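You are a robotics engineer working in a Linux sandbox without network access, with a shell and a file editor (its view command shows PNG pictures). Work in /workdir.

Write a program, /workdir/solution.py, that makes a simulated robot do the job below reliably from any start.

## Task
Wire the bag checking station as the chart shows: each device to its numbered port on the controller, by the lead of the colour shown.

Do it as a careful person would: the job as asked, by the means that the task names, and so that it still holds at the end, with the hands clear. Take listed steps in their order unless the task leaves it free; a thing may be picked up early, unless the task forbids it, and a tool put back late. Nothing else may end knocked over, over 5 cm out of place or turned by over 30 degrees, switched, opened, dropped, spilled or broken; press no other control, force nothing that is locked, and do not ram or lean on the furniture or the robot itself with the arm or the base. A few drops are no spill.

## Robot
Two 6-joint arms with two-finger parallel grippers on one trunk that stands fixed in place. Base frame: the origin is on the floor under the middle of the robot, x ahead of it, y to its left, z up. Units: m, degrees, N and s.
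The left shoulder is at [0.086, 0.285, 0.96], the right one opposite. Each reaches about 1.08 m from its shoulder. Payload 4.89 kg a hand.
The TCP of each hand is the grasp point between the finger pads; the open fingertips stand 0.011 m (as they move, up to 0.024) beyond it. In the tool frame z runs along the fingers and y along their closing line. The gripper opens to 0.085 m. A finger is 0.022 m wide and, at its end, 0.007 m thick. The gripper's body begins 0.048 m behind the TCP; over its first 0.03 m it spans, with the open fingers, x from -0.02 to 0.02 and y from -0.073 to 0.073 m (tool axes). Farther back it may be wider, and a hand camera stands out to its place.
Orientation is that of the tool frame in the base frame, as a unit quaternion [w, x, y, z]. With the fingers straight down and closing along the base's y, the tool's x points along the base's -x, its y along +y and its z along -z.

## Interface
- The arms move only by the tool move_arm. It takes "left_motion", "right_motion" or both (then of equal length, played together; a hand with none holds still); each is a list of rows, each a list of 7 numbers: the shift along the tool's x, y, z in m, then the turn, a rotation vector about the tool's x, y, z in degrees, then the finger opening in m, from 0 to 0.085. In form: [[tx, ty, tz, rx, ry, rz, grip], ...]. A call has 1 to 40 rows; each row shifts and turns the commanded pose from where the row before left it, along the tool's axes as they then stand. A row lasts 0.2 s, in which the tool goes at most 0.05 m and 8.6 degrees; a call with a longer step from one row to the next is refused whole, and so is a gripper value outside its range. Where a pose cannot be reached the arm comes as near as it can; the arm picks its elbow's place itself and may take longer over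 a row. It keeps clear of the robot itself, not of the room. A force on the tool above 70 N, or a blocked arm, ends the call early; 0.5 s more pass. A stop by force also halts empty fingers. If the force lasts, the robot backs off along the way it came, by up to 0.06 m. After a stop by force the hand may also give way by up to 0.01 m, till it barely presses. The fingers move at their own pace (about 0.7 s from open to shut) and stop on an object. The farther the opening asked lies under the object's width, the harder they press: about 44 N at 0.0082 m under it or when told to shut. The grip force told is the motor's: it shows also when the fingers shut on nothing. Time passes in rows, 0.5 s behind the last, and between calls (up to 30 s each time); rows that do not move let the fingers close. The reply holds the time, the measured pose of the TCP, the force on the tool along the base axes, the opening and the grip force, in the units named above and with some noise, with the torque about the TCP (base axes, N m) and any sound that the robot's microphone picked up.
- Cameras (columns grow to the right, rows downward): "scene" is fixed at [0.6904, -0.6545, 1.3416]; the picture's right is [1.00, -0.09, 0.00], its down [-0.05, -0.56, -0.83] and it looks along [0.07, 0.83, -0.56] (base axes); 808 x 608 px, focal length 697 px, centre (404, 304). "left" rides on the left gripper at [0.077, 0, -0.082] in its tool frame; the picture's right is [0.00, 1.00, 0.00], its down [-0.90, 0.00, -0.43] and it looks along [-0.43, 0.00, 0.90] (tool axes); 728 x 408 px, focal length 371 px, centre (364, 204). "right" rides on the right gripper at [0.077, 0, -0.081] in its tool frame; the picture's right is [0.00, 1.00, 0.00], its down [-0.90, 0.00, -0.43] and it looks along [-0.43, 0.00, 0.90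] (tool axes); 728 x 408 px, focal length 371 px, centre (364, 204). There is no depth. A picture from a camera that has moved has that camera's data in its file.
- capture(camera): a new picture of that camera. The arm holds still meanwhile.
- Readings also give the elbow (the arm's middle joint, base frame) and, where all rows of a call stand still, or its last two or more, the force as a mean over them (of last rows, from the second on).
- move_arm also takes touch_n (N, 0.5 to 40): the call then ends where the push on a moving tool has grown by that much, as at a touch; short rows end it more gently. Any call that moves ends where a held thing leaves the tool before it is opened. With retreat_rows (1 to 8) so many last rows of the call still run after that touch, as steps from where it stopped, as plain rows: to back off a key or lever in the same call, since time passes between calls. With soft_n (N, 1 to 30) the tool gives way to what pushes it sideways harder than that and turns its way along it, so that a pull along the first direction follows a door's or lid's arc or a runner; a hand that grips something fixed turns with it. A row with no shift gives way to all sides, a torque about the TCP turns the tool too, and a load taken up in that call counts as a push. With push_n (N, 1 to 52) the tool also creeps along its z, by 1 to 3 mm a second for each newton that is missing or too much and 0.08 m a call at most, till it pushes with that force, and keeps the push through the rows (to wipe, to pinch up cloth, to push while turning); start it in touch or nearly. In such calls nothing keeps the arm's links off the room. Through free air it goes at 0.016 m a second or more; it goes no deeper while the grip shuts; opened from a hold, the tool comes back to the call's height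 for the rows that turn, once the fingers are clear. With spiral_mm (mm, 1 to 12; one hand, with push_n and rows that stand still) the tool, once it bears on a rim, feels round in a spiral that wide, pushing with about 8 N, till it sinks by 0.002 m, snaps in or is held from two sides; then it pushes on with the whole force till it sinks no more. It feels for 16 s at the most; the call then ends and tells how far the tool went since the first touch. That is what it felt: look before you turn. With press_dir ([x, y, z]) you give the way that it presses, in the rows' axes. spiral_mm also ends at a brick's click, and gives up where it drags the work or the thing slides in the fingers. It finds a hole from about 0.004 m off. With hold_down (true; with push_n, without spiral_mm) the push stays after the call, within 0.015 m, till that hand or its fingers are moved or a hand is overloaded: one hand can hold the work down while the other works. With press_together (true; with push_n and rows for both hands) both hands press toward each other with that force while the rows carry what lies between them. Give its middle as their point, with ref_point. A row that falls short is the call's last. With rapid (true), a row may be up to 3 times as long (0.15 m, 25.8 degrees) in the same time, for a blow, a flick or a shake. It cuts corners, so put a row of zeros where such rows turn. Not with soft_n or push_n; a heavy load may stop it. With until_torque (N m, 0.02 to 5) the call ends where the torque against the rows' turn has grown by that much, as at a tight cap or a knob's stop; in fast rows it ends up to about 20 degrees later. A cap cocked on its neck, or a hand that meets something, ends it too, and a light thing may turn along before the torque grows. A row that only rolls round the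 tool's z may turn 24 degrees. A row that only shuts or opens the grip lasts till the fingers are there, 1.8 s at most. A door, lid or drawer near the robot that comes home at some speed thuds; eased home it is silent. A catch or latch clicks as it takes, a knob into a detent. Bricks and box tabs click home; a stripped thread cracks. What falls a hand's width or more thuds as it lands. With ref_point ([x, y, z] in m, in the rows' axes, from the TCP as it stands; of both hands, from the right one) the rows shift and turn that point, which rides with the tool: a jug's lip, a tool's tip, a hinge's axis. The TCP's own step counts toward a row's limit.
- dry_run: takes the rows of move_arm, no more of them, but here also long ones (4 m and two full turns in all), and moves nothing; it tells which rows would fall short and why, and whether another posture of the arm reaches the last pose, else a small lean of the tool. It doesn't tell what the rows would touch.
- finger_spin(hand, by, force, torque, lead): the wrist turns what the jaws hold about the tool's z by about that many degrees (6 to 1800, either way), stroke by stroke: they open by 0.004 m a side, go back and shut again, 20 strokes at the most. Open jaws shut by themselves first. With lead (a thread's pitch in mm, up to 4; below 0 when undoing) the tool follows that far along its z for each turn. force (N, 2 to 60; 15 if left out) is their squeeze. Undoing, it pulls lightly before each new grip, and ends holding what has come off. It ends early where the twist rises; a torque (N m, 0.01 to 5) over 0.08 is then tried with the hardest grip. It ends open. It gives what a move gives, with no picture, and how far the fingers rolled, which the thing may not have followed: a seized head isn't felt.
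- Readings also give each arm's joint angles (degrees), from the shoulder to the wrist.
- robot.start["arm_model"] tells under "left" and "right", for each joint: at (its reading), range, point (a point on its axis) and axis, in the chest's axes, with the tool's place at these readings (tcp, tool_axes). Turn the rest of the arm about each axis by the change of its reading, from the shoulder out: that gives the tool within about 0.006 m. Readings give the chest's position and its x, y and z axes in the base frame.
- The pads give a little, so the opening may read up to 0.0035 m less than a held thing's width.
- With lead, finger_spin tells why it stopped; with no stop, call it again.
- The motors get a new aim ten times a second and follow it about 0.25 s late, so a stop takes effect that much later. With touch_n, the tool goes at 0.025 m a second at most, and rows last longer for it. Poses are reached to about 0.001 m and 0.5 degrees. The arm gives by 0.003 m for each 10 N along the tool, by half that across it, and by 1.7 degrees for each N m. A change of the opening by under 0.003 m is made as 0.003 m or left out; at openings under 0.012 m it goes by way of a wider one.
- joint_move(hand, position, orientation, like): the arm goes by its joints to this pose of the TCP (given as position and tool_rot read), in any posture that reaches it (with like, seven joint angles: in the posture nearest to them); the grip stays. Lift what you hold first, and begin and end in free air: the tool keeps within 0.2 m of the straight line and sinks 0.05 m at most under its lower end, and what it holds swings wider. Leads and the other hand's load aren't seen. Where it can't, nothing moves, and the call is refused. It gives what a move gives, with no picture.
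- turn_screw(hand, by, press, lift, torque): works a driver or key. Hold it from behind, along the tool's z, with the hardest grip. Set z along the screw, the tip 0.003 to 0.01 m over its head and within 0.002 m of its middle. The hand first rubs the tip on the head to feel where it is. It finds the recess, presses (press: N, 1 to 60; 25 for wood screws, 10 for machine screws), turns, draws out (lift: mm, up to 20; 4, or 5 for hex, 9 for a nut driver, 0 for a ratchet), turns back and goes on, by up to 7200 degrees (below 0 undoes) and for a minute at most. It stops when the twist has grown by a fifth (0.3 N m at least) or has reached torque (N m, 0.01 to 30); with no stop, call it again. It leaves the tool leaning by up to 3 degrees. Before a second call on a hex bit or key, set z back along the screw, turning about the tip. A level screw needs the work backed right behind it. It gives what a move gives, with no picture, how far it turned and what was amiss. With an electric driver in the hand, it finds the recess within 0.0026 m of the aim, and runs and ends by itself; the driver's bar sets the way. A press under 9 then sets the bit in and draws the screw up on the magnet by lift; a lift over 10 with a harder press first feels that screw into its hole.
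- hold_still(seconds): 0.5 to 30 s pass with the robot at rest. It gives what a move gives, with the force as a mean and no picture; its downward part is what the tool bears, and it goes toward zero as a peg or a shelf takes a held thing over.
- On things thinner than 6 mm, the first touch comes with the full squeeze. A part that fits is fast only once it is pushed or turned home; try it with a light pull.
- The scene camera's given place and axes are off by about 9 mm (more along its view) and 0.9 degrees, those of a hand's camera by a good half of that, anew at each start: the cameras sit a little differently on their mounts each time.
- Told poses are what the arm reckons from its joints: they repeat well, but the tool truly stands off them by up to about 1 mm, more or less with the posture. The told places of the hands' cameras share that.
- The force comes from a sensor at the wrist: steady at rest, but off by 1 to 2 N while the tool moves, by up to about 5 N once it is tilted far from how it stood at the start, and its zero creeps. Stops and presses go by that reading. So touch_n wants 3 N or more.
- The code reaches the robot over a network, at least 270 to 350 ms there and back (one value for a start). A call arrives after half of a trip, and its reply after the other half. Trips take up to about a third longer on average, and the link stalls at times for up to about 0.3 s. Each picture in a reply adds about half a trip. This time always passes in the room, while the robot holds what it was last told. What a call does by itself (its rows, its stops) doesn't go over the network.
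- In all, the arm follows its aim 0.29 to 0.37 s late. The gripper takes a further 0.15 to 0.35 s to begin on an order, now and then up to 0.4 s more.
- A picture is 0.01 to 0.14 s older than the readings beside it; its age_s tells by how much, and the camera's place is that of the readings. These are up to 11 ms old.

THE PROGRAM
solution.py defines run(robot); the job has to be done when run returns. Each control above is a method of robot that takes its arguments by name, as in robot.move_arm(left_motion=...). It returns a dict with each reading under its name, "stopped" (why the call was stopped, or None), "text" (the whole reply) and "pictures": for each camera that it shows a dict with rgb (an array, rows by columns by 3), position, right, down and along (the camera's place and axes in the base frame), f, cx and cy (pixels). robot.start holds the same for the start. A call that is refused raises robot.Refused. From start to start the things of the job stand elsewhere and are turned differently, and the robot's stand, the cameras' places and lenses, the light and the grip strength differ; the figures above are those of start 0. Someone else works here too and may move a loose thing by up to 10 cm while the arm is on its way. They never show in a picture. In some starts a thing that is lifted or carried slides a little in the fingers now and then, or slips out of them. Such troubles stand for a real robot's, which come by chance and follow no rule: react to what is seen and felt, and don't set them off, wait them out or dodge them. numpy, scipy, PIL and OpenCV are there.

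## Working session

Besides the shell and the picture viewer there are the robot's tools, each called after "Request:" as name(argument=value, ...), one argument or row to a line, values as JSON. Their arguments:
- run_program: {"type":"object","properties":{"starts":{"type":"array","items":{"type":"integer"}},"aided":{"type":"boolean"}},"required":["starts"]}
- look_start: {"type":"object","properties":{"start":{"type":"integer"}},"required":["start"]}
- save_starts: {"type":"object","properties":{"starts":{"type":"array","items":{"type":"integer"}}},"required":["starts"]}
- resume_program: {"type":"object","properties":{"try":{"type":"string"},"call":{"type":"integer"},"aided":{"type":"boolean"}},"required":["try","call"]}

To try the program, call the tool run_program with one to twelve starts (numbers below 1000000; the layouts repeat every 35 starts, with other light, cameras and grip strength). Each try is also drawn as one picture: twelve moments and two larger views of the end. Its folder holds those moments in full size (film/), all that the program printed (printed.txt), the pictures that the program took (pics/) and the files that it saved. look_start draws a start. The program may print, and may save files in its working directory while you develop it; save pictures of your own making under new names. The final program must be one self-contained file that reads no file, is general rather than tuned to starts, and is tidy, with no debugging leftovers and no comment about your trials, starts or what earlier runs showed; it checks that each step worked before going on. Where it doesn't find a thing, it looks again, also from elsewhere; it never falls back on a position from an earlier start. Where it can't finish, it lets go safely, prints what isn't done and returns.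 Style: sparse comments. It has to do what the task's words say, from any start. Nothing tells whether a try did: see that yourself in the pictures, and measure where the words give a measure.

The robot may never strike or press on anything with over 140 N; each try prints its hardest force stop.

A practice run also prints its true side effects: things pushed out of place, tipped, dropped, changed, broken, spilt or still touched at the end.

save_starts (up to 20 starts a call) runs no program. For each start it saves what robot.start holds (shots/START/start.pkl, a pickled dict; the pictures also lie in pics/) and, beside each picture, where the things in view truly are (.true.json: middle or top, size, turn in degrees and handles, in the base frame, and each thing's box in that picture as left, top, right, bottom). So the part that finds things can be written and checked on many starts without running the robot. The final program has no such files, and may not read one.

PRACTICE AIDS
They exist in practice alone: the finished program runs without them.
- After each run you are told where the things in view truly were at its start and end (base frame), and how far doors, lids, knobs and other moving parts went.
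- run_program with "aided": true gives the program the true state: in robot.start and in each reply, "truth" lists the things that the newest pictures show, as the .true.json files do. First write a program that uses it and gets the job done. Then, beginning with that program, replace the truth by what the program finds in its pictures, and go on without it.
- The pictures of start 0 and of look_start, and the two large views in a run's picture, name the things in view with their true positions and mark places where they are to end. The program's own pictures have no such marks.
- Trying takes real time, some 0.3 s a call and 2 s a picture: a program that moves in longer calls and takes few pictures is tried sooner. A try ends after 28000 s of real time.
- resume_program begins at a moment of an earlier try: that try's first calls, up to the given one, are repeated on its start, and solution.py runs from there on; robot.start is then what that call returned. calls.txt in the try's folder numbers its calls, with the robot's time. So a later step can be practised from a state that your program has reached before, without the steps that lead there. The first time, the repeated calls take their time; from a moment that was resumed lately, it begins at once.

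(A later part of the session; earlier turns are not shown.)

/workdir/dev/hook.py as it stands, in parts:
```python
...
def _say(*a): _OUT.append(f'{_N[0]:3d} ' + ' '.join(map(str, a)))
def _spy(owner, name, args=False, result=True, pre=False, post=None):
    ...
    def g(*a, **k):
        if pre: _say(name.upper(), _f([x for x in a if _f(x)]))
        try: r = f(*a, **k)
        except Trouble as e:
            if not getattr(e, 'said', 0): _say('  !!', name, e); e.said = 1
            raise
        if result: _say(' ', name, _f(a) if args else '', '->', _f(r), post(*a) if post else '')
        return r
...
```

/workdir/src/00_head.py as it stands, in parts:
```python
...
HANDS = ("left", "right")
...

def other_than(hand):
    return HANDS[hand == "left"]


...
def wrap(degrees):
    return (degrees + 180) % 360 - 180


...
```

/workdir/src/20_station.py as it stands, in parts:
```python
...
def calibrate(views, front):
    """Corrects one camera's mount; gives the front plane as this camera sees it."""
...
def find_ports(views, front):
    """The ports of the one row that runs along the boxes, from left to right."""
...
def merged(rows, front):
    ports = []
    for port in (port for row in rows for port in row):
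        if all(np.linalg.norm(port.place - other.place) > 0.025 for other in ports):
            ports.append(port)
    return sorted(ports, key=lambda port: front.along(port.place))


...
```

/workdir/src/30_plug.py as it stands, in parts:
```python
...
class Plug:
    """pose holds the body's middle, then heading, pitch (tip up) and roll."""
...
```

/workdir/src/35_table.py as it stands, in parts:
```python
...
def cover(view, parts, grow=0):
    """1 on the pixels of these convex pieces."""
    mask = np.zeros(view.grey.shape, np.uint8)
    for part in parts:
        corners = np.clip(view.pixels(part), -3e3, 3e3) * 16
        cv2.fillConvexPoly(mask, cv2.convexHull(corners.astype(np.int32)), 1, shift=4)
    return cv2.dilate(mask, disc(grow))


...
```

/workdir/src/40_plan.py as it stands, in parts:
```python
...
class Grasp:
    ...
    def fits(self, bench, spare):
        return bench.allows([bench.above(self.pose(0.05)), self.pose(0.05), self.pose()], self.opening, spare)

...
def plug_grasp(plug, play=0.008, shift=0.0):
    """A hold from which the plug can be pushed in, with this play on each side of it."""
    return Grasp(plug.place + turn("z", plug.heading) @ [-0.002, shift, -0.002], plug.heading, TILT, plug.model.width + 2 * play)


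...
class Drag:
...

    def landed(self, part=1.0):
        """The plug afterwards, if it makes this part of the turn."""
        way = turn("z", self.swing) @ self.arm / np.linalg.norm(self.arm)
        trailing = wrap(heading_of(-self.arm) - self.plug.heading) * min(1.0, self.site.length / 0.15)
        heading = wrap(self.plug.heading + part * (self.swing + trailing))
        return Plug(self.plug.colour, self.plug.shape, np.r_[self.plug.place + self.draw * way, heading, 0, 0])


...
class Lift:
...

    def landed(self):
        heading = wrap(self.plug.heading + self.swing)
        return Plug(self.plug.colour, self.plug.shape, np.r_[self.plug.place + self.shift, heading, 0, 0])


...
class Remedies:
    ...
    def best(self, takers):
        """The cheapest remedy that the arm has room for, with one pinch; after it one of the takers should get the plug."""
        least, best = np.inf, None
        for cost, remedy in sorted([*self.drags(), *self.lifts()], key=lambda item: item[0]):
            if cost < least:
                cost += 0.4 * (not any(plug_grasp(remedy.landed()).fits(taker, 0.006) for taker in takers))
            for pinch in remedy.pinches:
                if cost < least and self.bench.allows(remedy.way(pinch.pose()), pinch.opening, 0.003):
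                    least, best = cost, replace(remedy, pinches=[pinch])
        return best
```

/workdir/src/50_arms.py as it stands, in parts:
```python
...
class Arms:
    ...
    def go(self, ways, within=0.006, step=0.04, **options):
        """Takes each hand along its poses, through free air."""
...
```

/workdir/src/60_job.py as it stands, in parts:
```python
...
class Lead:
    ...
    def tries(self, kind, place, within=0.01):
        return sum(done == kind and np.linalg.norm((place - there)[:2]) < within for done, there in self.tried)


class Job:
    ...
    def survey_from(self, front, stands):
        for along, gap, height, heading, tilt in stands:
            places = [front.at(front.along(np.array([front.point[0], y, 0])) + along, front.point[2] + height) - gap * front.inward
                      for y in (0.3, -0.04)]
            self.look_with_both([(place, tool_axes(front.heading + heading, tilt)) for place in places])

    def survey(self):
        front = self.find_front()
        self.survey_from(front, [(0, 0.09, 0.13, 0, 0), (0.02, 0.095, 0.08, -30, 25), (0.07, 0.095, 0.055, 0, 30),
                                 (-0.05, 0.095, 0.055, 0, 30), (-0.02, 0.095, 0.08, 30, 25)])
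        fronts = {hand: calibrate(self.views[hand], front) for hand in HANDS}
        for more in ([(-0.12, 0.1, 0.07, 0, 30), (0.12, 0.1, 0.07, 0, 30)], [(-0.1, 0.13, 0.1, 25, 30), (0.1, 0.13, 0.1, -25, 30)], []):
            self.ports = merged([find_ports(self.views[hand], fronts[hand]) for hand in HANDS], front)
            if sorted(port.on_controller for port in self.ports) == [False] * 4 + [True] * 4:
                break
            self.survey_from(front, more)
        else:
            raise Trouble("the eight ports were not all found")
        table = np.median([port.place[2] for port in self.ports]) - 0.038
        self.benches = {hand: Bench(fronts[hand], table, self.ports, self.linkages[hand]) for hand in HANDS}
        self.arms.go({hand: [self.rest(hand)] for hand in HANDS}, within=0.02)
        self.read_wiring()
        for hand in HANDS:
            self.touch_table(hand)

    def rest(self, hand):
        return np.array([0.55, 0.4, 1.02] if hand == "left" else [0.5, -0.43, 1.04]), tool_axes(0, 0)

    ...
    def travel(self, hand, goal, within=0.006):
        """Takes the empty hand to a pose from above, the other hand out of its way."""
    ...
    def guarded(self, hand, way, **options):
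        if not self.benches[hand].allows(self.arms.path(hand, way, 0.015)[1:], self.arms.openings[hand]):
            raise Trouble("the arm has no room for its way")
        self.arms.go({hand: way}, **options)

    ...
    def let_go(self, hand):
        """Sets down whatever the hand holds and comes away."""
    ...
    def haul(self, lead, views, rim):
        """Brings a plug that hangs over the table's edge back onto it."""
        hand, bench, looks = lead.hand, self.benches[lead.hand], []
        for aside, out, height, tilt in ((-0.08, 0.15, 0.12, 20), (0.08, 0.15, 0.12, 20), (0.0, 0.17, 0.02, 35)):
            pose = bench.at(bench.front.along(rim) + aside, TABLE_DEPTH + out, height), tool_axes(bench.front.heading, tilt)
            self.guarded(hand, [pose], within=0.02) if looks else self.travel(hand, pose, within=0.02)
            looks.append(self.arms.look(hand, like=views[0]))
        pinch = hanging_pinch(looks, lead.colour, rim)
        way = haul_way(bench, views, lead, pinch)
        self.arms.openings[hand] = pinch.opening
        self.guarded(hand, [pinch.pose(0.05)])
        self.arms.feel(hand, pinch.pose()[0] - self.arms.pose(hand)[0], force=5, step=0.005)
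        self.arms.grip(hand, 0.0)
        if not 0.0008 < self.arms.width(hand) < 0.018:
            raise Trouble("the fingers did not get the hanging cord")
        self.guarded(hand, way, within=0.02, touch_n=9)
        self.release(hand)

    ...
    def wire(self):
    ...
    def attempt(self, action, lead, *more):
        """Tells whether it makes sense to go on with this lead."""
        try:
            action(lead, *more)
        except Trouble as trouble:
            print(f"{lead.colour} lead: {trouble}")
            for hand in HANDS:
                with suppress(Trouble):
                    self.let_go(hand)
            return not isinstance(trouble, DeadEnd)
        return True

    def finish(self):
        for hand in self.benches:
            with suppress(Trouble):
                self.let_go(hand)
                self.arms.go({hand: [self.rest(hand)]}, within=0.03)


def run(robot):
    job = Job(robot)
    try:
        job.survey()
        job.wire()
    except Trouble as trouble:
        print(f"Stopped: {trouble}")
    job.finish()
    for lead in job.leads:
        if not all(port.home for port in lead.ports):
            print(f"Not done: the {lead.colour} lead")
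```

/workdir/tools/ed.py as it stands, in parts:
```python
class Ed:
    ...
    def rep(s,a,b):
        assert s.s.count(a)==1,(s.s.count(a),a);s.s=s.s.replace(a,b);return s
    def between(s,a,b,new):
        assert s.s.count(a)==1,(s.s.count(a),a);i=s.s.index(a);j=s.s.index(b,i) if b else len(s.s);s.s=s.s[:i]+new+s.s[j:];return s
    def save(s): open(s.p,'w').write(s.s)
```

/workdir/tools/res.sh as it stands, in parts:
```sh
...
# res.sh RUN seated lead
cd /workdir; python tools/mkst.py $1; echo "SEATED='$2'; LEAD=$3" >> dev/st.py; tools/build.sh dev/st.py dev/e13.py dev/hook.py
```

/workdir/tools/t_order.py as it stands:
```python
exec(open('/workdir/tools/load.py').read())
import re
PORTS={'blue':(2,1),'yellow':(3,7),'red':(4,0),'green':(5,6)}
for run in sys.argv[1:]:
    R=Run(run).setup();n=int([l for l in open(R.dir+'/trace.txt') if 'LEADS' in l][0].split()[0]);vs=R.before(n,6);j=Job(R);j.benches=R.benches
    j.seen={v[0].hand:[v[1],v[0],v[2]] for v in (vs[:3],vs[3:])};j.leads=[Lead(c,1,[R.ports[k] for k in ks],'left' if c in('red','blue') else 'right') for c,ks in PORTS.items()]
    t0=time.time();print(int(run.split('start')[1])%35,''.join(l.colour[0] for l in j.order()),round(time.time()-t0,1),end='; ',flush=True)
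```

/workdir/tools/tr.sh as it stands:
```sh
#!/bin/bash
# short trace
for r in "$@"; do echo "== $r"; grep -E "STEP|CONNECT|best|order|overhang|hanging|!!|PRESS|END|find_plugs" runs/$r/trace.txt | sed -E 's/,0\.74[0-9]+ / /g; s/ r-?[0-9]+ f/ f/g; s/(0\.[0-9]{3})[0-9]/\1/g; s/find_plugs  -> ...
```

```bash
cd /workdir && sed -i 's/j.benches=R.benches/j.benches=R.benches;j.ports=R.ports/' tools/t_order.py; python tools/t_order.py $(ls runs/0{29,30}*/state.pkl | cut -d/ -f2); python tools/t_steps.py 030_start169:240:300 030_start169:420:430 030_start142:145:260
```

```text
4 rbgy 4.6; 31 rbgy 3.3; 0 yrbg 3.5; 2 rbyg 3.9; 14 yrbg 3.6; 15 gyrb 4.1; 19 grby 4.4; 22 rbyg 3.6; 24 gyrb 3.0; 25 grby 2.9; 27 gyrb 4.1; 29 brgy 3.8; 32 rbyg 3.1; 33 gyrb 3.4; 
```

View /workdir/view/a.png

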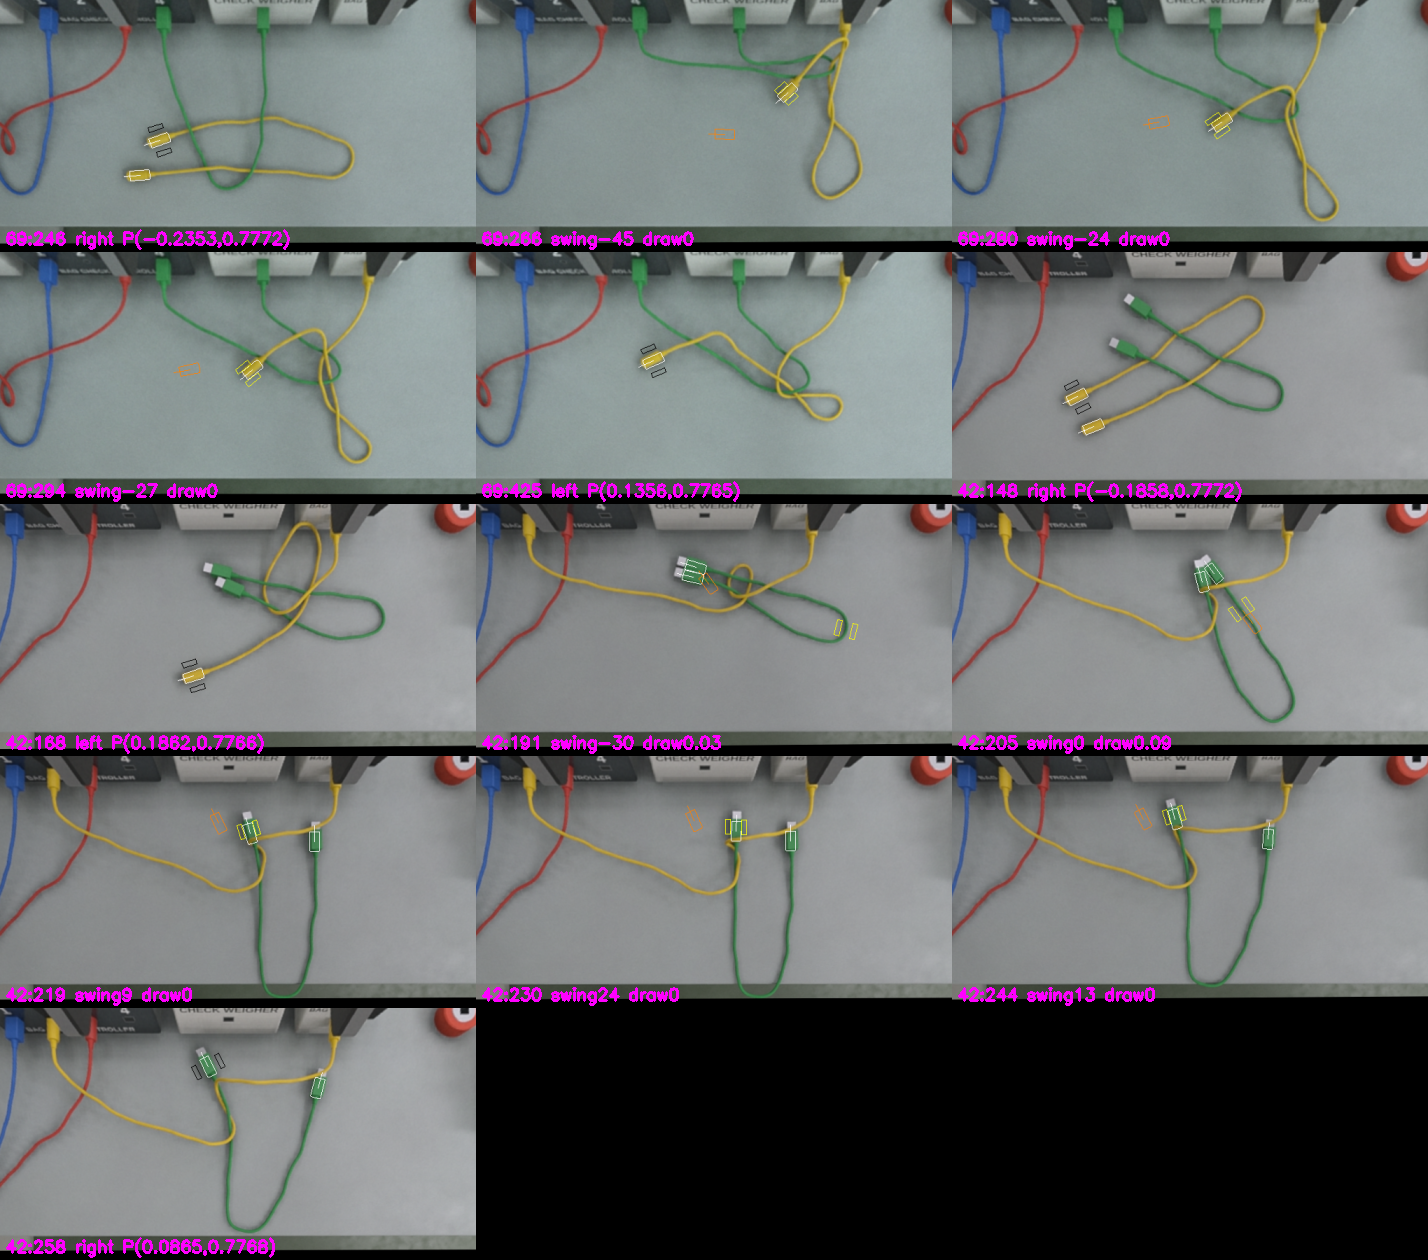

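```bash
cd /workdir && python - <<'E'
exec(open('tools/ed.py').read())
e=Ed('src/40_plan.py')
e.rep('''    def landed(self):
        heading = wrap(self.plug.heading + self.swing)
        return Plug(self.plug.colour, self.plug.shape, np.r_[self.plug.place + self.shift, heading, 0, 0])''','''    def landed(self, part=1.0):
        """The plug afterwards, if its cord lets it keep this part of the move."""
        heading = wrap(self.plug.heading + part * self.swing)
        return Plug(self.plug.colour, self.plug.shape, np.r_[self.plug.place + part * self.shift, heading, 0, 0])''')
e.rep('''        least, best = np.inf, None
''','''        least, best = np.inf, None
        parts = (1.0, 0.5) if self.lead.tries("lift", self.plug.place, 0.12) > 1 else (1.0,)
''')
e.rep('''            if cost < least:
                cost += 0.4 * (not any(plug_grasp(remedy.landed()).fits(taker, 0.006) for taker in takers))
''','''            for part in parts:
                if cost < least and not any(plug_grasp(remedy.landed(part)).fits(taker, 0.006) for taker in takers):
                    cost += 0.4 * part
''')
e.save()
E
python tools/t_plan.py 030_start169:294:yellow:0124567 030_start169:350:yellow:0124567; cat src/20_station.py src/25_chart.py
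```

```text
030_start169:294:yellow:0124567 grasp None drag 1.13 lift 0.15 ('Lift', -51, 0.0, 28, -20) 1.7
030_start169:350:yellow:0124567 grasp 2 drag 0.78 lift 0.09 ('Lift', -57, 0.0, 9, -18) 1.7

# ---------------------------------------------------------------- the station

@dataclass
class Front:
    """The upright plane of the boxes' fronts; heading points into the boxes."""
    point: np.ndarray
    heading: float

    @property
    def inward(self):
        return toward(self.heading)

    @property
    def rightward(self):
        return toward(self.heading - 90)

    def gap(self, points):
        return (self.point - points) @ self.inward

    def along(self, points):
        return (points - self.point) @ self.rightward

    def at(self, along, z):
        return self.point * [1, 1, 0] + np.multiply.outer(along, self.rightward) + np.multiply.outer(z, UP)


class Strip:
    """A part of the front plane, drawn as seen from straight ahead."""

    def __init__(self, front, middle, half_width, half_height, cell):
        self.cell, self.right = cell, front.rightward
        self.size = (2 * round(half_width / cell) + 1, 2 * round(half_height / cell) + 1)
        self.corner = middle - (self.right * (self.size[0] // 2) - UP * (self.size[1] // 2)) * cell

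    def draw(self, view, image=None):
        image = view.grey.astype(np.float32) if image is None else image
        return view.flatten(image, self.corner, self.right * self.cell, -UP * self.cell, self.size)

    def point(self, cells):
        cells = np.asarray(cells, float) * self.cell
        return self.corner + cells[..., :1] * self.right - cells[..., 1:] * UP


def stereo_points(first, second):
    sift = cv2.SIFT_create(contrastThreshold=0.015)
    found = [sift.detectAndCompute(cv2.normalize(v.grey, None, 0, 255, cv2.NORM_MINMAX), v.clear())
             for v in (first, second)]
    if min(len(keys) for keys, _ in found) < 2:
        return np.zeros((0, 3))
    (place_a, rays_a), (place_b, rays_b) = [v.rays([k.pt for k in keys])
                                            for v, (keys, _) in zip((first, second), found)]
    normals = np.cross(rays_a, place_b - place_a)
    normals /= np.linalg.norm(normals, axis=1, keepdims=True)
    allowed = (np.abs(normals @ rays_b.T) < 0.012).astype(np.uint8)
    pairs = np.array([(m[0].queryIdx, m[0].trainIdx)
                      for m in cv2.BFMatcher().knnMatch(found[0][1], found[1][1], 2, allowed)
                      if len(m) == 2 and m[0].distance < 0.75 * m[1].distance], int).reshape(-1, 2)
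    count = len(pairs)
    points = meet(np.repeat([place_a, place_b], count, 0), np.vstack([rays_a[pairs[:, 0]], rays_b[pairs[:, 1]]]),
                  np.tile(np.arange(count), 2), count)
    depth = np.einsum("ni,ni->n", points - place_a, rays_a[pairs[:, 0]])
    return points[(depth > 0.1) & (depth < 0.8)]


def upright_plane(points):
    """The upright plane before the robot that carries the widest spread of marks."""
    best, front = 0, None
    for heading in np.arange(-30.0, 30.1, 0.5):
        depth, along = points @ toward(heading), points @ toward(heading - 90)
        for distance in np.unique(np.round(depth / 0.003)) * 0.003:
            on = np.abs(depth - distance) < 0.006
            if on.sum() > best:
                low, high = np.percentile(points[on, 2], (15, 85))
                cells = {(round(a / 0.01), round(z / 0.012)) for a, z in zip(along[on], points[on, 2])}
                score = len(cells) * min(1.0, (high - low) / 0.02) ** 2
                if score > best:
                    middle = np.median(points[on], 0)
                    best, front = score, Front(middle + toward(heading) * (np.median(depth[on]) - middle @ toward(heading)), heading)
    if best < 15:
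        raise Trouble("the fronts of the boxes were not found")
    return front


def follow_marks(views, front, reach):
    """Corners on the front plane, each with its pixel in every view that shows it."""
    strip, half = Strip(front, front.point, 0.55, 0.055, 0.0005), 14
    search = round(reach / strip.cell)
    drawn = [cv2.GaussianBlur(strip.draw(v), (0, 0), 1.0) for v in views]
    valid = [cv2.erode(strip.draw(v, v.clear()), np.ones((2 * half + 1,) * 2), borderValue=0) for v in views]
    grid = strip.point(np.stack(np.meshgrid(np.arange(strip.size[0]), np.arange(strip.size[1])), -1))
    nearness = [ok / np.linalg.norm(grid - v.pose()[0], axis=-1) for v, ok in zip(views, valid)]
    nearest, tracks = np.argmax(nearness, 0), []
    for k, image in enumerate(drawn):
        corners = cv2.goodFeaturesToTrack(image, 40, 0.08, 14, mask=valid[k] * (nearest == k), blockSize=9)
        for x, y in ([] if corners is None else corners[:, 0].astype(int)):
            patch = image[y - half:y + half + 1, x - half:x + half + 1]
            track = [(k, views[k].pixels(strip.point((x, y))))]
            for j, other in enumerate(drawn):
                if j == k or not valid[j][y, x]:
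                    continue
                left, top = max(0, x - half - search), max(0, y - half - search)
                area = other[top:y + half + search + 1, left:x + half + search + 1]
                score, place = peak(cv2.matchTemplate(area, patch, cv2.TM_CCOEFF_NORMED))
                if score > 0.85:
                    track.append((j, views[j].pixels(strip.point(place + (left + half, top + half)))))
            if len(track) >= 3:
                tracks.append(track)
    return tracks


def adjust_mount(views, tracks):
    """The mount correction that makes the rays of each mark meet, and the marks."""
    owner = np.array([k for k, track in enumerate(tracks) for _ in track])
    shown = np.array([j for track in tracks for j, _ in track])
    pixels = np.array([p for track in tracks for _, p in track])

    def misses(mount):
        places, rays = np.zeros((2, len(owner), 3))
        for j, view in enumerate(views):
            places[shown == j], rays[shown == j] = view.rays(pixels[shown == j], mount)
        points = meet(places, rays, owner, len(tracks))
        seen = points[owner] - places
        return np.cross(seen / np.linalg.norm(seen, axis=1, keepdims=True), rays) * views[0].lens[0, 0], points

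    mount, good = views[0].mounts[views[0].hand], np.ones(len(tracks), bool)
    for limit in (3.0, 1.5, 1.2):
        mount = least_squares(lambda m: np.r_[misses(m)[0][good[owner]].ravel(), m[:3] / 0.005, m[3:] / 0.01],
                              mount, loss="soft_l1", f_scale=0.5, x_scale=0.01).x
        miss, points = misses(mount)
        worst = np.zeros(len(tracks))
        np.maximum.at(worst, owner, np.linalg.norm(miss, axis=1))
        good = worst < max(limit, np.median(worst))
    return mount, points[good]


def calibrate(views, front):
    """Corrects one camera's mount; gives the front plane as this camera sees it."""
    for reach in (0.012, 0.004):
        tracks = follow_marks(views, front, reach)
        if len(tracks) < 15:
            raise Trouble("too few marks on the boxes to set the camera by")
        views[0].mounts[views[0].hand], points = adjust_mount(views, tracks)
        along, gap = front.along(points), front.gap(points)
        line = least_squares(lambda c: c[0] + c[1] * along - gap, [np.median(gap), 0.0],
                             loss="cauchy", f_scale=0.0005).x
        front = Front(front.point - line[0] * front.inward, front.heading - np.degrees(line[1]))
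    return front


@dataclass(eq=False)
class Port:
    place: np.ndarray
    shape: str
    on_controller: bool
    seated: str = ""
    used: bool = False
    home: bool = False


def port_pattern(shape, on_controller, cell):
    """A dark hole with a thin light rim, on a dark or a light face."""
    fine = cell / 4
    across, down = (4 * (2 * round(half / cell) + 1) for half in ((0.011, 0.0085) if shape == "square" else (0.008, 0.008)))
    x, y = np.meshgrid((np.arange(across) - (across - 1) / 2) * fine, (np.arange(down) - (down - 1) / 2) * fine)
    outside = np.maximum(np.abs(x) - 0.0065, np.abs(y) - 0.0045) if shape == "square" else np.hypot(x, y) - 0.0032
    hole, rim, face = (0.0, 1.0, 0.1) if on_controller else (0.0, 0.8, 1.0)
    pattern = np.select([outside < 0, outside < 0.0007], [hole, rim], face).astype(np.float32)
    return cv2.resize(cv2.GaussianBlur(pattern, (0, 0), 0.0006 / fine), None, fx=0.25, fy=0.25, interpolation=cv2.INTER_AREA)


def port_scores(views, strip, shape, on_controller):
    """How well a port fits at each cell of the strip, over the views that show that cell."""
    pattern = port_pattern(shape, on_controller, strip.cell)
    rows, columns = (n // 2 for n in pattern.shape)
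    total, weights = np.zeros((2, strip.size[1], strip.size[0]), np.float32)
    for view in views:
        image = cv2.copyMakeBorder(strip.draw(view), rows, rows, columns, columns, cv2.BORDER_REPLICATE)
        weight = cv2.erode(strip.draw(view, view.clear()), np.ones(pattern.shape), borderValue=0)
        total += weight * cv2.matchTemplate(image, pattern, cv2.TM_CCOEFF_NORMED)
        weights += weight
    return total / np.maximum(weights, min(2, len(views)))


def find_ports(views, front):
    """The ports of the one row that runs along the boxes, from left to right."""
    strip = Strip(front, front.point, 0.55, 0.045, 0.0005)
    found = []
    for shape in ("square", "round"):
        for on_controller in (True, False):
            score = port_scores(views, strip, shape, on_controller)
            tops = (score == cv2.dilate(score, np.ones((21, 21)))) & (score > (0.5 if on_controller else 0.8))
            for row, column in zip(*np.nonzero(tops)):
                place = strip.point(peak(score[row - 2:row + 3, column - 2:column + 3])[1] + (column - 2, row - 2))
                found.append((score[row, column], Port(place, shape, on_controller)))
    found.sort(key=lambda item: -item[0])
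    rows = [[item for item in found if abs(item[1].place[2] - port.place[2]) < 0.0025] for _, port in found]
    ports = []
    for _, port in max(rows, key=lambda row: sum(score ** 4 for score, _ in row), default=[]):
        if all(np.linalg.norm(port.place - other.place) > 0.025 for other in ports):
            ports.append(port)
    return sorted(ports, key=lambda port: front.along(port.place))


def merged(rows, front):
    ports = []
    for port in (port for row in rows for port in row):
        if all(np.linalg.norm(port.place - other.place) > 0.025 for other in ports):
            ports.append(port)
    return sorted(ports, key=lambda port: front.along(port.place))


def sight_port(view, front, port):
    """Where the port shows between the fingers; else where the survey had it."""
    surveyed = front.at(front.along(port.place), port.place[2])
    pattern = port_pattern(port.shape, port.on_controller, 0.00025)[8:-8, 10:-10]
    strip = Strip(front, surveyed, *(np.array(pattern.shape[::-1]) // 2 * 0.00025 + 0.005), 0.00025)
    score, cell = peak(cv2.matchTemplate(strip.draw(view), pattern, cv2.TM_CCOEFF_NORMED))
    return strip.point(cell + np.array(pattern.shape[::-1]) // 2) if score > 0.45 else surveyed

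# ---------------------------------------------------------------- the chart

def word_shapes(grey):
    """A line of dark lettering cut to its extent and brought to one size, with and without its outer strokes."""
    ink = 1 - grey / np.maximum(cv2.morphologyEx(grey, cv2.MORPH_CLOSE, np.ones((11, 11))), 1)
    height = len(ink)
    _, _, boxes, middles = cv2.connectedComponentsWithStats((ink > 0.45 * np.percentile(ink, 98)).astype(np.uint8))
    letters = [box for box, middle in zip(boxes[1:], middles[1:])
               if 0.2 * height < box[3] < 0.75 * height and abs(middle[1] - height / 2) < 0.25 * height]
    lines = []
    for box in sorted(letters, key=lambda box: box[0]):
        if not lines or box[0] - max(b[0] + b[2] for b in lines[-1]) > 0.9 * box[3]:
            lines.append([])
        lines[-1].append(box)
    line = np.array(max(lines, key=lambda line: sum(box[4] for box in line), default=[]))
    shapes = []
    for part in (line, line[1:], line[:-1], line[1:-1]):
        if len(part):
            top, bottom = int(np.median(part[:, 1])), int(np.median(part[:, 1] + part[:, 3]))
            cut = ink[top:bottom, part[0, 0]:(part[:, 0] + part[:, 2]).max()]
            if cut.shape[1] > 5 * cut.shape[0] > 0:
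                shape = cv2.GaussianBlur(cv2.resize(cut, (160, 16), interpolation=cv2.INTER_AREA), (0, 0), 1.3)
                shape -= shape.mean(1, keepdims=True)
                shapes.append(shape / (np.linalg.norm(shape) + 1e-9))
    return shapes


def likeness(firsts, seconds):
    return max((float((np.roll(a, shift, 1) * b).sum()) for a in firsts for b in seconds for shift in (-2, -1, 0, 1, 2)),
               default=0.0)


def device_label(views, front, port):
    """The lettering over a device's port, from each view that shows most of its place."""
    strip = Strip(front, port.place + 0.019 * UP, 0.07, 0.011, 0.0004)
    return [shape for view in views if strip.draw(view, view.clear()).mean() > 0.7 for shape in word_shapes(strip.draw(view))]


def colour_bars(view, colour):
    """Both ends of each level stroke of a colour, the end on the robot's left first."""
    count, labels, boxes, _ = cv2.connectedComponentsWithStats(colour_mask(view, colour))
    bars = []
    for k in range(1, count):
        if boxes[k, 2] > 30 and boxes[k, 2] > 2.5 * boxes[k, 3]:
            cells = np.argwhere(labels == k)[:, ::-1]
            part = (cells[:, 0] - boxes[k, 0]) / boxes[k, 2]
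            bars.append(np.array([cells[part > 0.86].mean(0), cells[part < 0.14].mean(0)]))
    return bars


def read_chart(view):
    """Top to bottom, each row's lead colour and the lettering of its device."""
    choices = [[]]
    for colour in HUES:
        choices = [rows + [(colour, bar)] for rows in choices for bar in colour_bars(view, colour)]
    grid = np.array([[end, row] for row in range(4) for end in range(2)], np.float32)
    best = (1.5, None, None)
    for rows in choices:
        rows.sort(key=lambda row: -view.rays(row[1][0])[1][2])
        ends = np.vstack([bar for _, bar in rows]).astype(np.float32)
        plane = cv2.findHomography(grid, ends)[0]
        if plane is not None:
            miss = np.abs(cv2.perspectiveTransform(grid[None], plane)[0] - ends).max()
            best = min(best, (miss, rows, plane), key=lambda item: item[0])
    _, rows, plane = best
    if rows is None:
        raise Trouble("the chart's four rows were not found")
    chart = []
    for number, (colour, _) in enumerate(rows):
        cut = plane @ np.array([[2.1 / 400, 0, 1.05], [0, 0.8 / 50, number - 0.4], [0, 0, 1]])
        grey = cv2.warpPerspective(view.grey.astype(np.float32), cut, (400, 50), flags=cv2.INTER_CUBIC | cv2.WARP_INVERSE_MAP)
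        chart.append((colour, word_shapes(grey)))
    return chart
```

```bash
cd /workdir && python - <<'E'
exec(open('tools/ed.py').read())
e=Ed('src/60_job.py')
e.between('        fronts = {hand: calibrate(','            self.survey_from(front, more)','''        for more in ([(-0.12, 0.1, 0.07, 0, 30), (0.12, 0.1, 0.07, 0, 30)], [(-0.1, 0.13, 0.1, 25, 30), (0.1, 0.13, 0.1, -25, 30)], []):
            with suppress(Trouble):
                fronts = {hand: calibrate(self.views[hand], front) for hand in HANDS}
                self.ports = merged([find_ports(self.views[hand], fronts[hand]) for hand in HANDS], front)
            if sorted(port.on_controller for port in self.ports) == [False] * 4 + [True] * 4:
                break
''')
e.rep('''        except Trouble as trouble:
            print(f"{lead.colour} lead''','''        except FAILURES as trouble:
            print(f"{lead.colour} lead''')
e.between('    def finish(self):',None,'''    def finish(self):
        for hand in self.benches:
            with suppress(Trouble):
                self.let_go(hand)
                self.arms.go({hand: [self.rest(hand)]}, within=0.03)
        if not self.leads:
            print("Not done: no lead is wired")
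        for lead in self.leads:
            for port, name in zip(lead.ports, (f"the controller's port {lead.number}", "its device")):
                if not port.home:
                    print(f"Not done: the {lead.colour} lead is not home in {name}")


def run(robot):
    job = Job(robot)
    try:
        job.survey()
        job.wire()
    except FAILURES as trouble:
        print(f"Stopped: {trouble}")
    job.finish()
''')
e.rep('''            self.guarded(hand, [pose], within=0.02) if looks else self.travel(hand, pose, within=0.02)
            looks.append''','''            if looks:
                self.guarded(hand, [pose], within=0.02)
            else:
                self.travel(hand, pose, within=0.02)
            looks.append''')
e.save()
e=Ed('src/00_head.py')
e.rep('''def other_than(''','''# A picture that makes no sense may also upset the fitting.
FAILURES = (Trouble, ValueError, IndexError, cv2.error)


def other_than(''').save()
e=Ed('dev/hook.py')
e.rep("except Trouble as e:","except Exception as e:").rep("_say('  !!', name, e)","_say('  !!', name, e if isinstance(e, Trouble) else __import__('traceback').format_exc())").save()
E
tools/build.sh dev/hook.py
```

```text
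1865 solution.py
```

Request:
run_program(
  starts=[207,190],
)

```text
start 207: the program ran to its end; ended at 720 s after 329 calls; force stops 0; side effects: none; picture: runs/035_start207/film.png
truly, at the start (base frame, m): blue lead middle [0.755, 0.34, 0.743]; blue plug middle [0.719, 0.208, 0.747], turned 175.0 degrees; blue plug middle [0.767, 0.203, 0.747], turned 175.0 degrees; yellow lead middle [0.714, -0.049, 0.743]; yellow plug middle [0.644, 0.101, 0.747], turned 17.0 degrees; yellow plug middle [0.69, 0.115, 0.747], turned 17.0 degrees; red lead middle [0.91, 0.344, 0.813]; red plug middle [0.816, 0.266, 0.748], turned 146.0 degrees; red plug middle [0.857, 0.237, 0.747], turned 145.0 degrees; green lead middle [0.849, -0.104, 0.743]; green plug middle [0.805, 0.022, 0.747], turned 16.0 degrees; green plug middle [0.851, 0.035, 0.747], turned 16.0 degrees
truly, at the end (base frame, m): blue lead middle [0.8, 0.341, 0.76]; blue plug middle [0.872, 0.235, 0.778], turned -90.0 degrees; blue plug middle [0.871, 0.364, 0.778], turned -87.0 degrees; yellow lead middle [0.739, 0.0, 0.761]; yellow plug middle [0.871, 0.185, 0.778], turned -90.0 degrees; yellow plug middle [0.87, -0.185, 0.779], turned -90.0 degrees; red lead middle [0.805, 0.331, 0.762]; red plug middle [0.869, 0.135, 0.778], turned -91.0 degrees; red plug middle [0.871, 0.504, 0.778], turned -87.0 degrees; green lead middle [0.742, 0.023, 0.758]; green plug middle [0.872, 0.084, 0.778], turned -87.0 degrees; green plug middle [0.872, -0.045, 0.778], turned -90.0 degrees; cracked wheel middle [0.771, -0.59, 0.824], turned -90.0 degrees

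start 190: the program ran to its end; ended at 906 s after 464 calls; force stops 0; side effects: none; picture: runs/035_start190/film.png
truly, at the start (base frame, m): blue lead middle [0.708, 0.307, 0.745]; blue plug middle [0.664, 0.188, 0.747], turned 179.0 degrees; blue plug middle [0.711, 0.161, 0.747], turned 176.0 degrees; yellow lead middle [0.753, -0.165, 0.743]; yellow plug middle [0.677, -0.018, 0.747], turned 18.0 degrees; yellow plug middle [0.72, -0.003, 0.747], turned 19.0 degrees; red lead middle [0.726, 0.376, 0.743]; red plug middle [0.792, 0.221, 0.747], turned -150.0 degrees; red plug middle [0.807, 0.24, 0.747], turned -159.0 degrees; green lead middle [0.768, -0.014, 0.744]; green plug middle [0.811, 0.122, 0.747], turned -27.0 degrees; green plug middle [0.85, 0.087, 0.747], turned -24.0 degrees
truly, at the end (base frame, m): blue lead middle [0.742, 0.26, 0.758]; blue plug middle [0.873, 0.185, 0.778], turned -90.0 degrees; blue plug middle [0.872, 0.315, 0.778], turned -90.0 degrees; yellow lead middle [0.739, -0.045, 0.756]; yellow plug middle [0.87, 0.135, 0.777], turned -90.0 degrees; yellow plug middle [0.871, -0.235, 0.778], turned -90.0 degrees; red lead middle [0.744, 0.278, 0.758]; red plug middle [0.87, 0.086, 0.778], turned -93.0 degrees; red plug middle [0.871, 0.455, 0.778], turned -90.0 degrees; green lead middle [0.743, -0.032, 0.754]; green plug middle [0.872, 0.035, 0.777], turned -90.0 degrees; green plug middle [0.872, -0.095, 0.778], turned -90.0 degrees
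```

```bash
cd /workdir; ls runs | tail -4; tools/tr.sh 035_start190 | cut -c1-120 | head -70
```

```text
033_start99
034_start74
035_start190
035_start207
== 035_start190
 43 b(0.712,0.162 h-93 p-3 f0.92) b(0.664,0.189 h-91 p9 f0.87) 
 43 y(0.719,-0.001 h109 p-4 f0.93) y(0.676,-0.015 h108 p-2 f0.92) 
 43 r(0.792,0.220 h-60 p-3 f0.93) r(0.807,0.239 h-69 p0 f0.93) 
 43 g(0.849,0.086 h65 p-2 f0.97) g(0.809,0.122 h62 p-4 f0.94) 
 43 D(s0.020 G(0.837,0.055 h63 t30 w0.016 c0) swing-15 draw0.07 -> g(0.807,0.030 h50 p0 f0.00)) 
 43 order -> green yellow red blue 
 49 g(0.849,0.086 h65 p-3 f0.97) g(0.809,0.122 h62 p-4 f0.95) 
 49 D(s0.030 G(0.832,0.046 h64 t30 w0.016 c0) swing-15 draw0.07 -> g(0.806,0.031 h50 p0 f0.00)) 
 63 g(0.796,0.085 h62 p-4 f0.94) g(0.816,0.045 h65 p-2 f0.93) 
 63 CONNECT right g(0.816,0.045 h65 p-2 f0.93) P(-0.093,0.776)
 84 g(0.774,0.031 h52 p2 f0.94) 
 84 CONNECT right g(0.774,0.031 h52 p2 f0.94) P(0.033,0.776)
104 y(0.592,-0.056 h104 p-5 f0.90) y(0.684,0.013 h102 p0 f0.89) 
104 CONNECT left y(0.592,-0.056 h104 p-5 f0.90) P(0.133,0.776)
127 y(0.706,0.018 h53 p-3 f0.86) 
127 L(G(0.715,0.029 h53 t15 w0.023 c72) swing-13 draw0 -> y(0.706,0.048 h40 p0 f0.00)) 
141 y(0.718,0.032 h40 p-2 f0.86) 
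141 L(G(0.729,0.042 h40 t15 w0.023 c115) swing-7 draw0 -> y(0.718,0.062 h33 p0 f0.00)) 
155 y(0.727,0.037 h36 p-2 f0.86) 
155 L(G(0.739,0.046 h36 t15 w0.023 c125) swing-6 draw0 -> y(0.727,0.067 h30 p0 f0.00)) 
169 y(0.738,0.041 h32 p-2 f0.88) 
169 L(G(0.750,0.049 h32 t15 w0.023 c146) swing-4 draw0 -> y(0.738,0.071 h28 p0 f0.00)) 
183 y(0.748,0.043 h28 p-2 f0.85) 
183 L(G(0.761,0.050 h28 t15 w0.023 c199) swing-2 draw0 -> y(0.748,0.073 h27 p0 f0.00)) 
197 y(0.758,0.048 h28 p-1 f0.76) 
197 L(G(0.770,0.055 h28 t15 w0.023 c192) swing-1 draw0 -> y(0.758,0.078 h26 p0 f0.00)) 
211 y(0.770,0.050 h25 p-2 f0.84) 
211 L(G(0.783,0.056 h25 t15 w0.023 c208) swing-0 draw0 -> y(0.770,0.080 h25 p0 f0.00)) 
226 r(0.792,0.220 h-60 p-3 f0.93) r(0.807,0.239 h-70 p1 f0.93) 
226 D(s0.020 G(0.793,0.282 h-67 t0 w0.016 c0) swing0 draw0.07 -> r(0.785,0.305 h-70 p0 f0.00)) 
240 r(0.788,0.301 h-83 p2 f0.96) r(0.790,0.224 h-60 p-2 f0.94) 
240 CONNECT left r(0.788,0.301 h-83 p2 f0.96) P(0.454,0.777)
260 r(0.788,0.232 h-61 p1 f0.93) 
260 CONNECT left r(0.788,0.232 h-61 p1 f0.93) P(0.083,0.776)
280 b(0.669,0.168 h-100 p1 f0.92) b(0.712,0.162 h-95 p4 f0.80) 
280 L(G(0.711,0.148 h-95 t15 w0.025 c47) swing45 draw0 -> b(0.802,0.192 h-50 p0 f0.00)) 
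294 b(0.675,0.178 h-86 p-7 f0.94) b(0.802,0.188 h-68 p5 f0.63) 
294 D(s0.020 G(0.785,0.229 h-67 t0 w0.016 c0) swing-15 draw0.07 -> b(0.793,0.258 h-83 p0 f0.00)) 
308 b(0.674,0.182 h-90 p2 f0.93) b(0.805,0.247 h-67 p-0 f0.92) 
308 CONNECT left b(0.805,0.247 h-67 p-0 f0.92) P(0.314,0.776)
329 b(0.675,0.183 h-84 p1 f0.95) 
329 CONNECT left b(0.675,0.183 h-84 p1 f0.95) P(0.183,0.776)
362 PRESS_HOME right g(0.870,0.036,0.777 h0 p0 f0.00) P(0.036,0.777)
396 y(0.774,0.046 h24 p-2 f0.85) 
396 L(G(0.782,0.050 h24 t0 w0.023 c289) swing2 draw0 -> y(0.759,0.076 h27 p0 f0.00)) 
410 y(0.770,0.049 h26 p-2 f0.85) 
410 D(s0.110 G(0.644,0.028 h-12 t0 w0.016 c0) swing-45 draw0.05 -> y(0.730,0.078 h-31 p0 f0.00)) 
424 y(0.705,0.032 h-34 p1 f0.95) 
424 CONNECT right y(0.705,0.032 h-34 p1 f0.95) P(-0.234,0.776)
464 END t 906.3 cpu 31.2
```

```bash
cd /workdir; ls; wc -l src/*.py solution.py; cat tools/build.sh
```

```text
dev
pics
runs
shots
solution.py
src
start0
tools
view
    53 src/00_head.py
   103 src/10_view.py
    34 src/15_colour.py
   219 src/20_station.py
    75 src/25_chart.py
   137 src/30_plug.py
   161 src/35_table.py
   428 src/40_plan.py
    89 src/50_arms.py
   497 src/60_job.py
  1865 solution.py
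  3661 total
#!/bin/bash
cd /workdir; cat src/*.py "$@" > solution.py; python -c "import ast;ast.parse(open('solution.py').read())"; python -m pyflakes solution.py 2>/dev/null | head; wc -l solution.py
```

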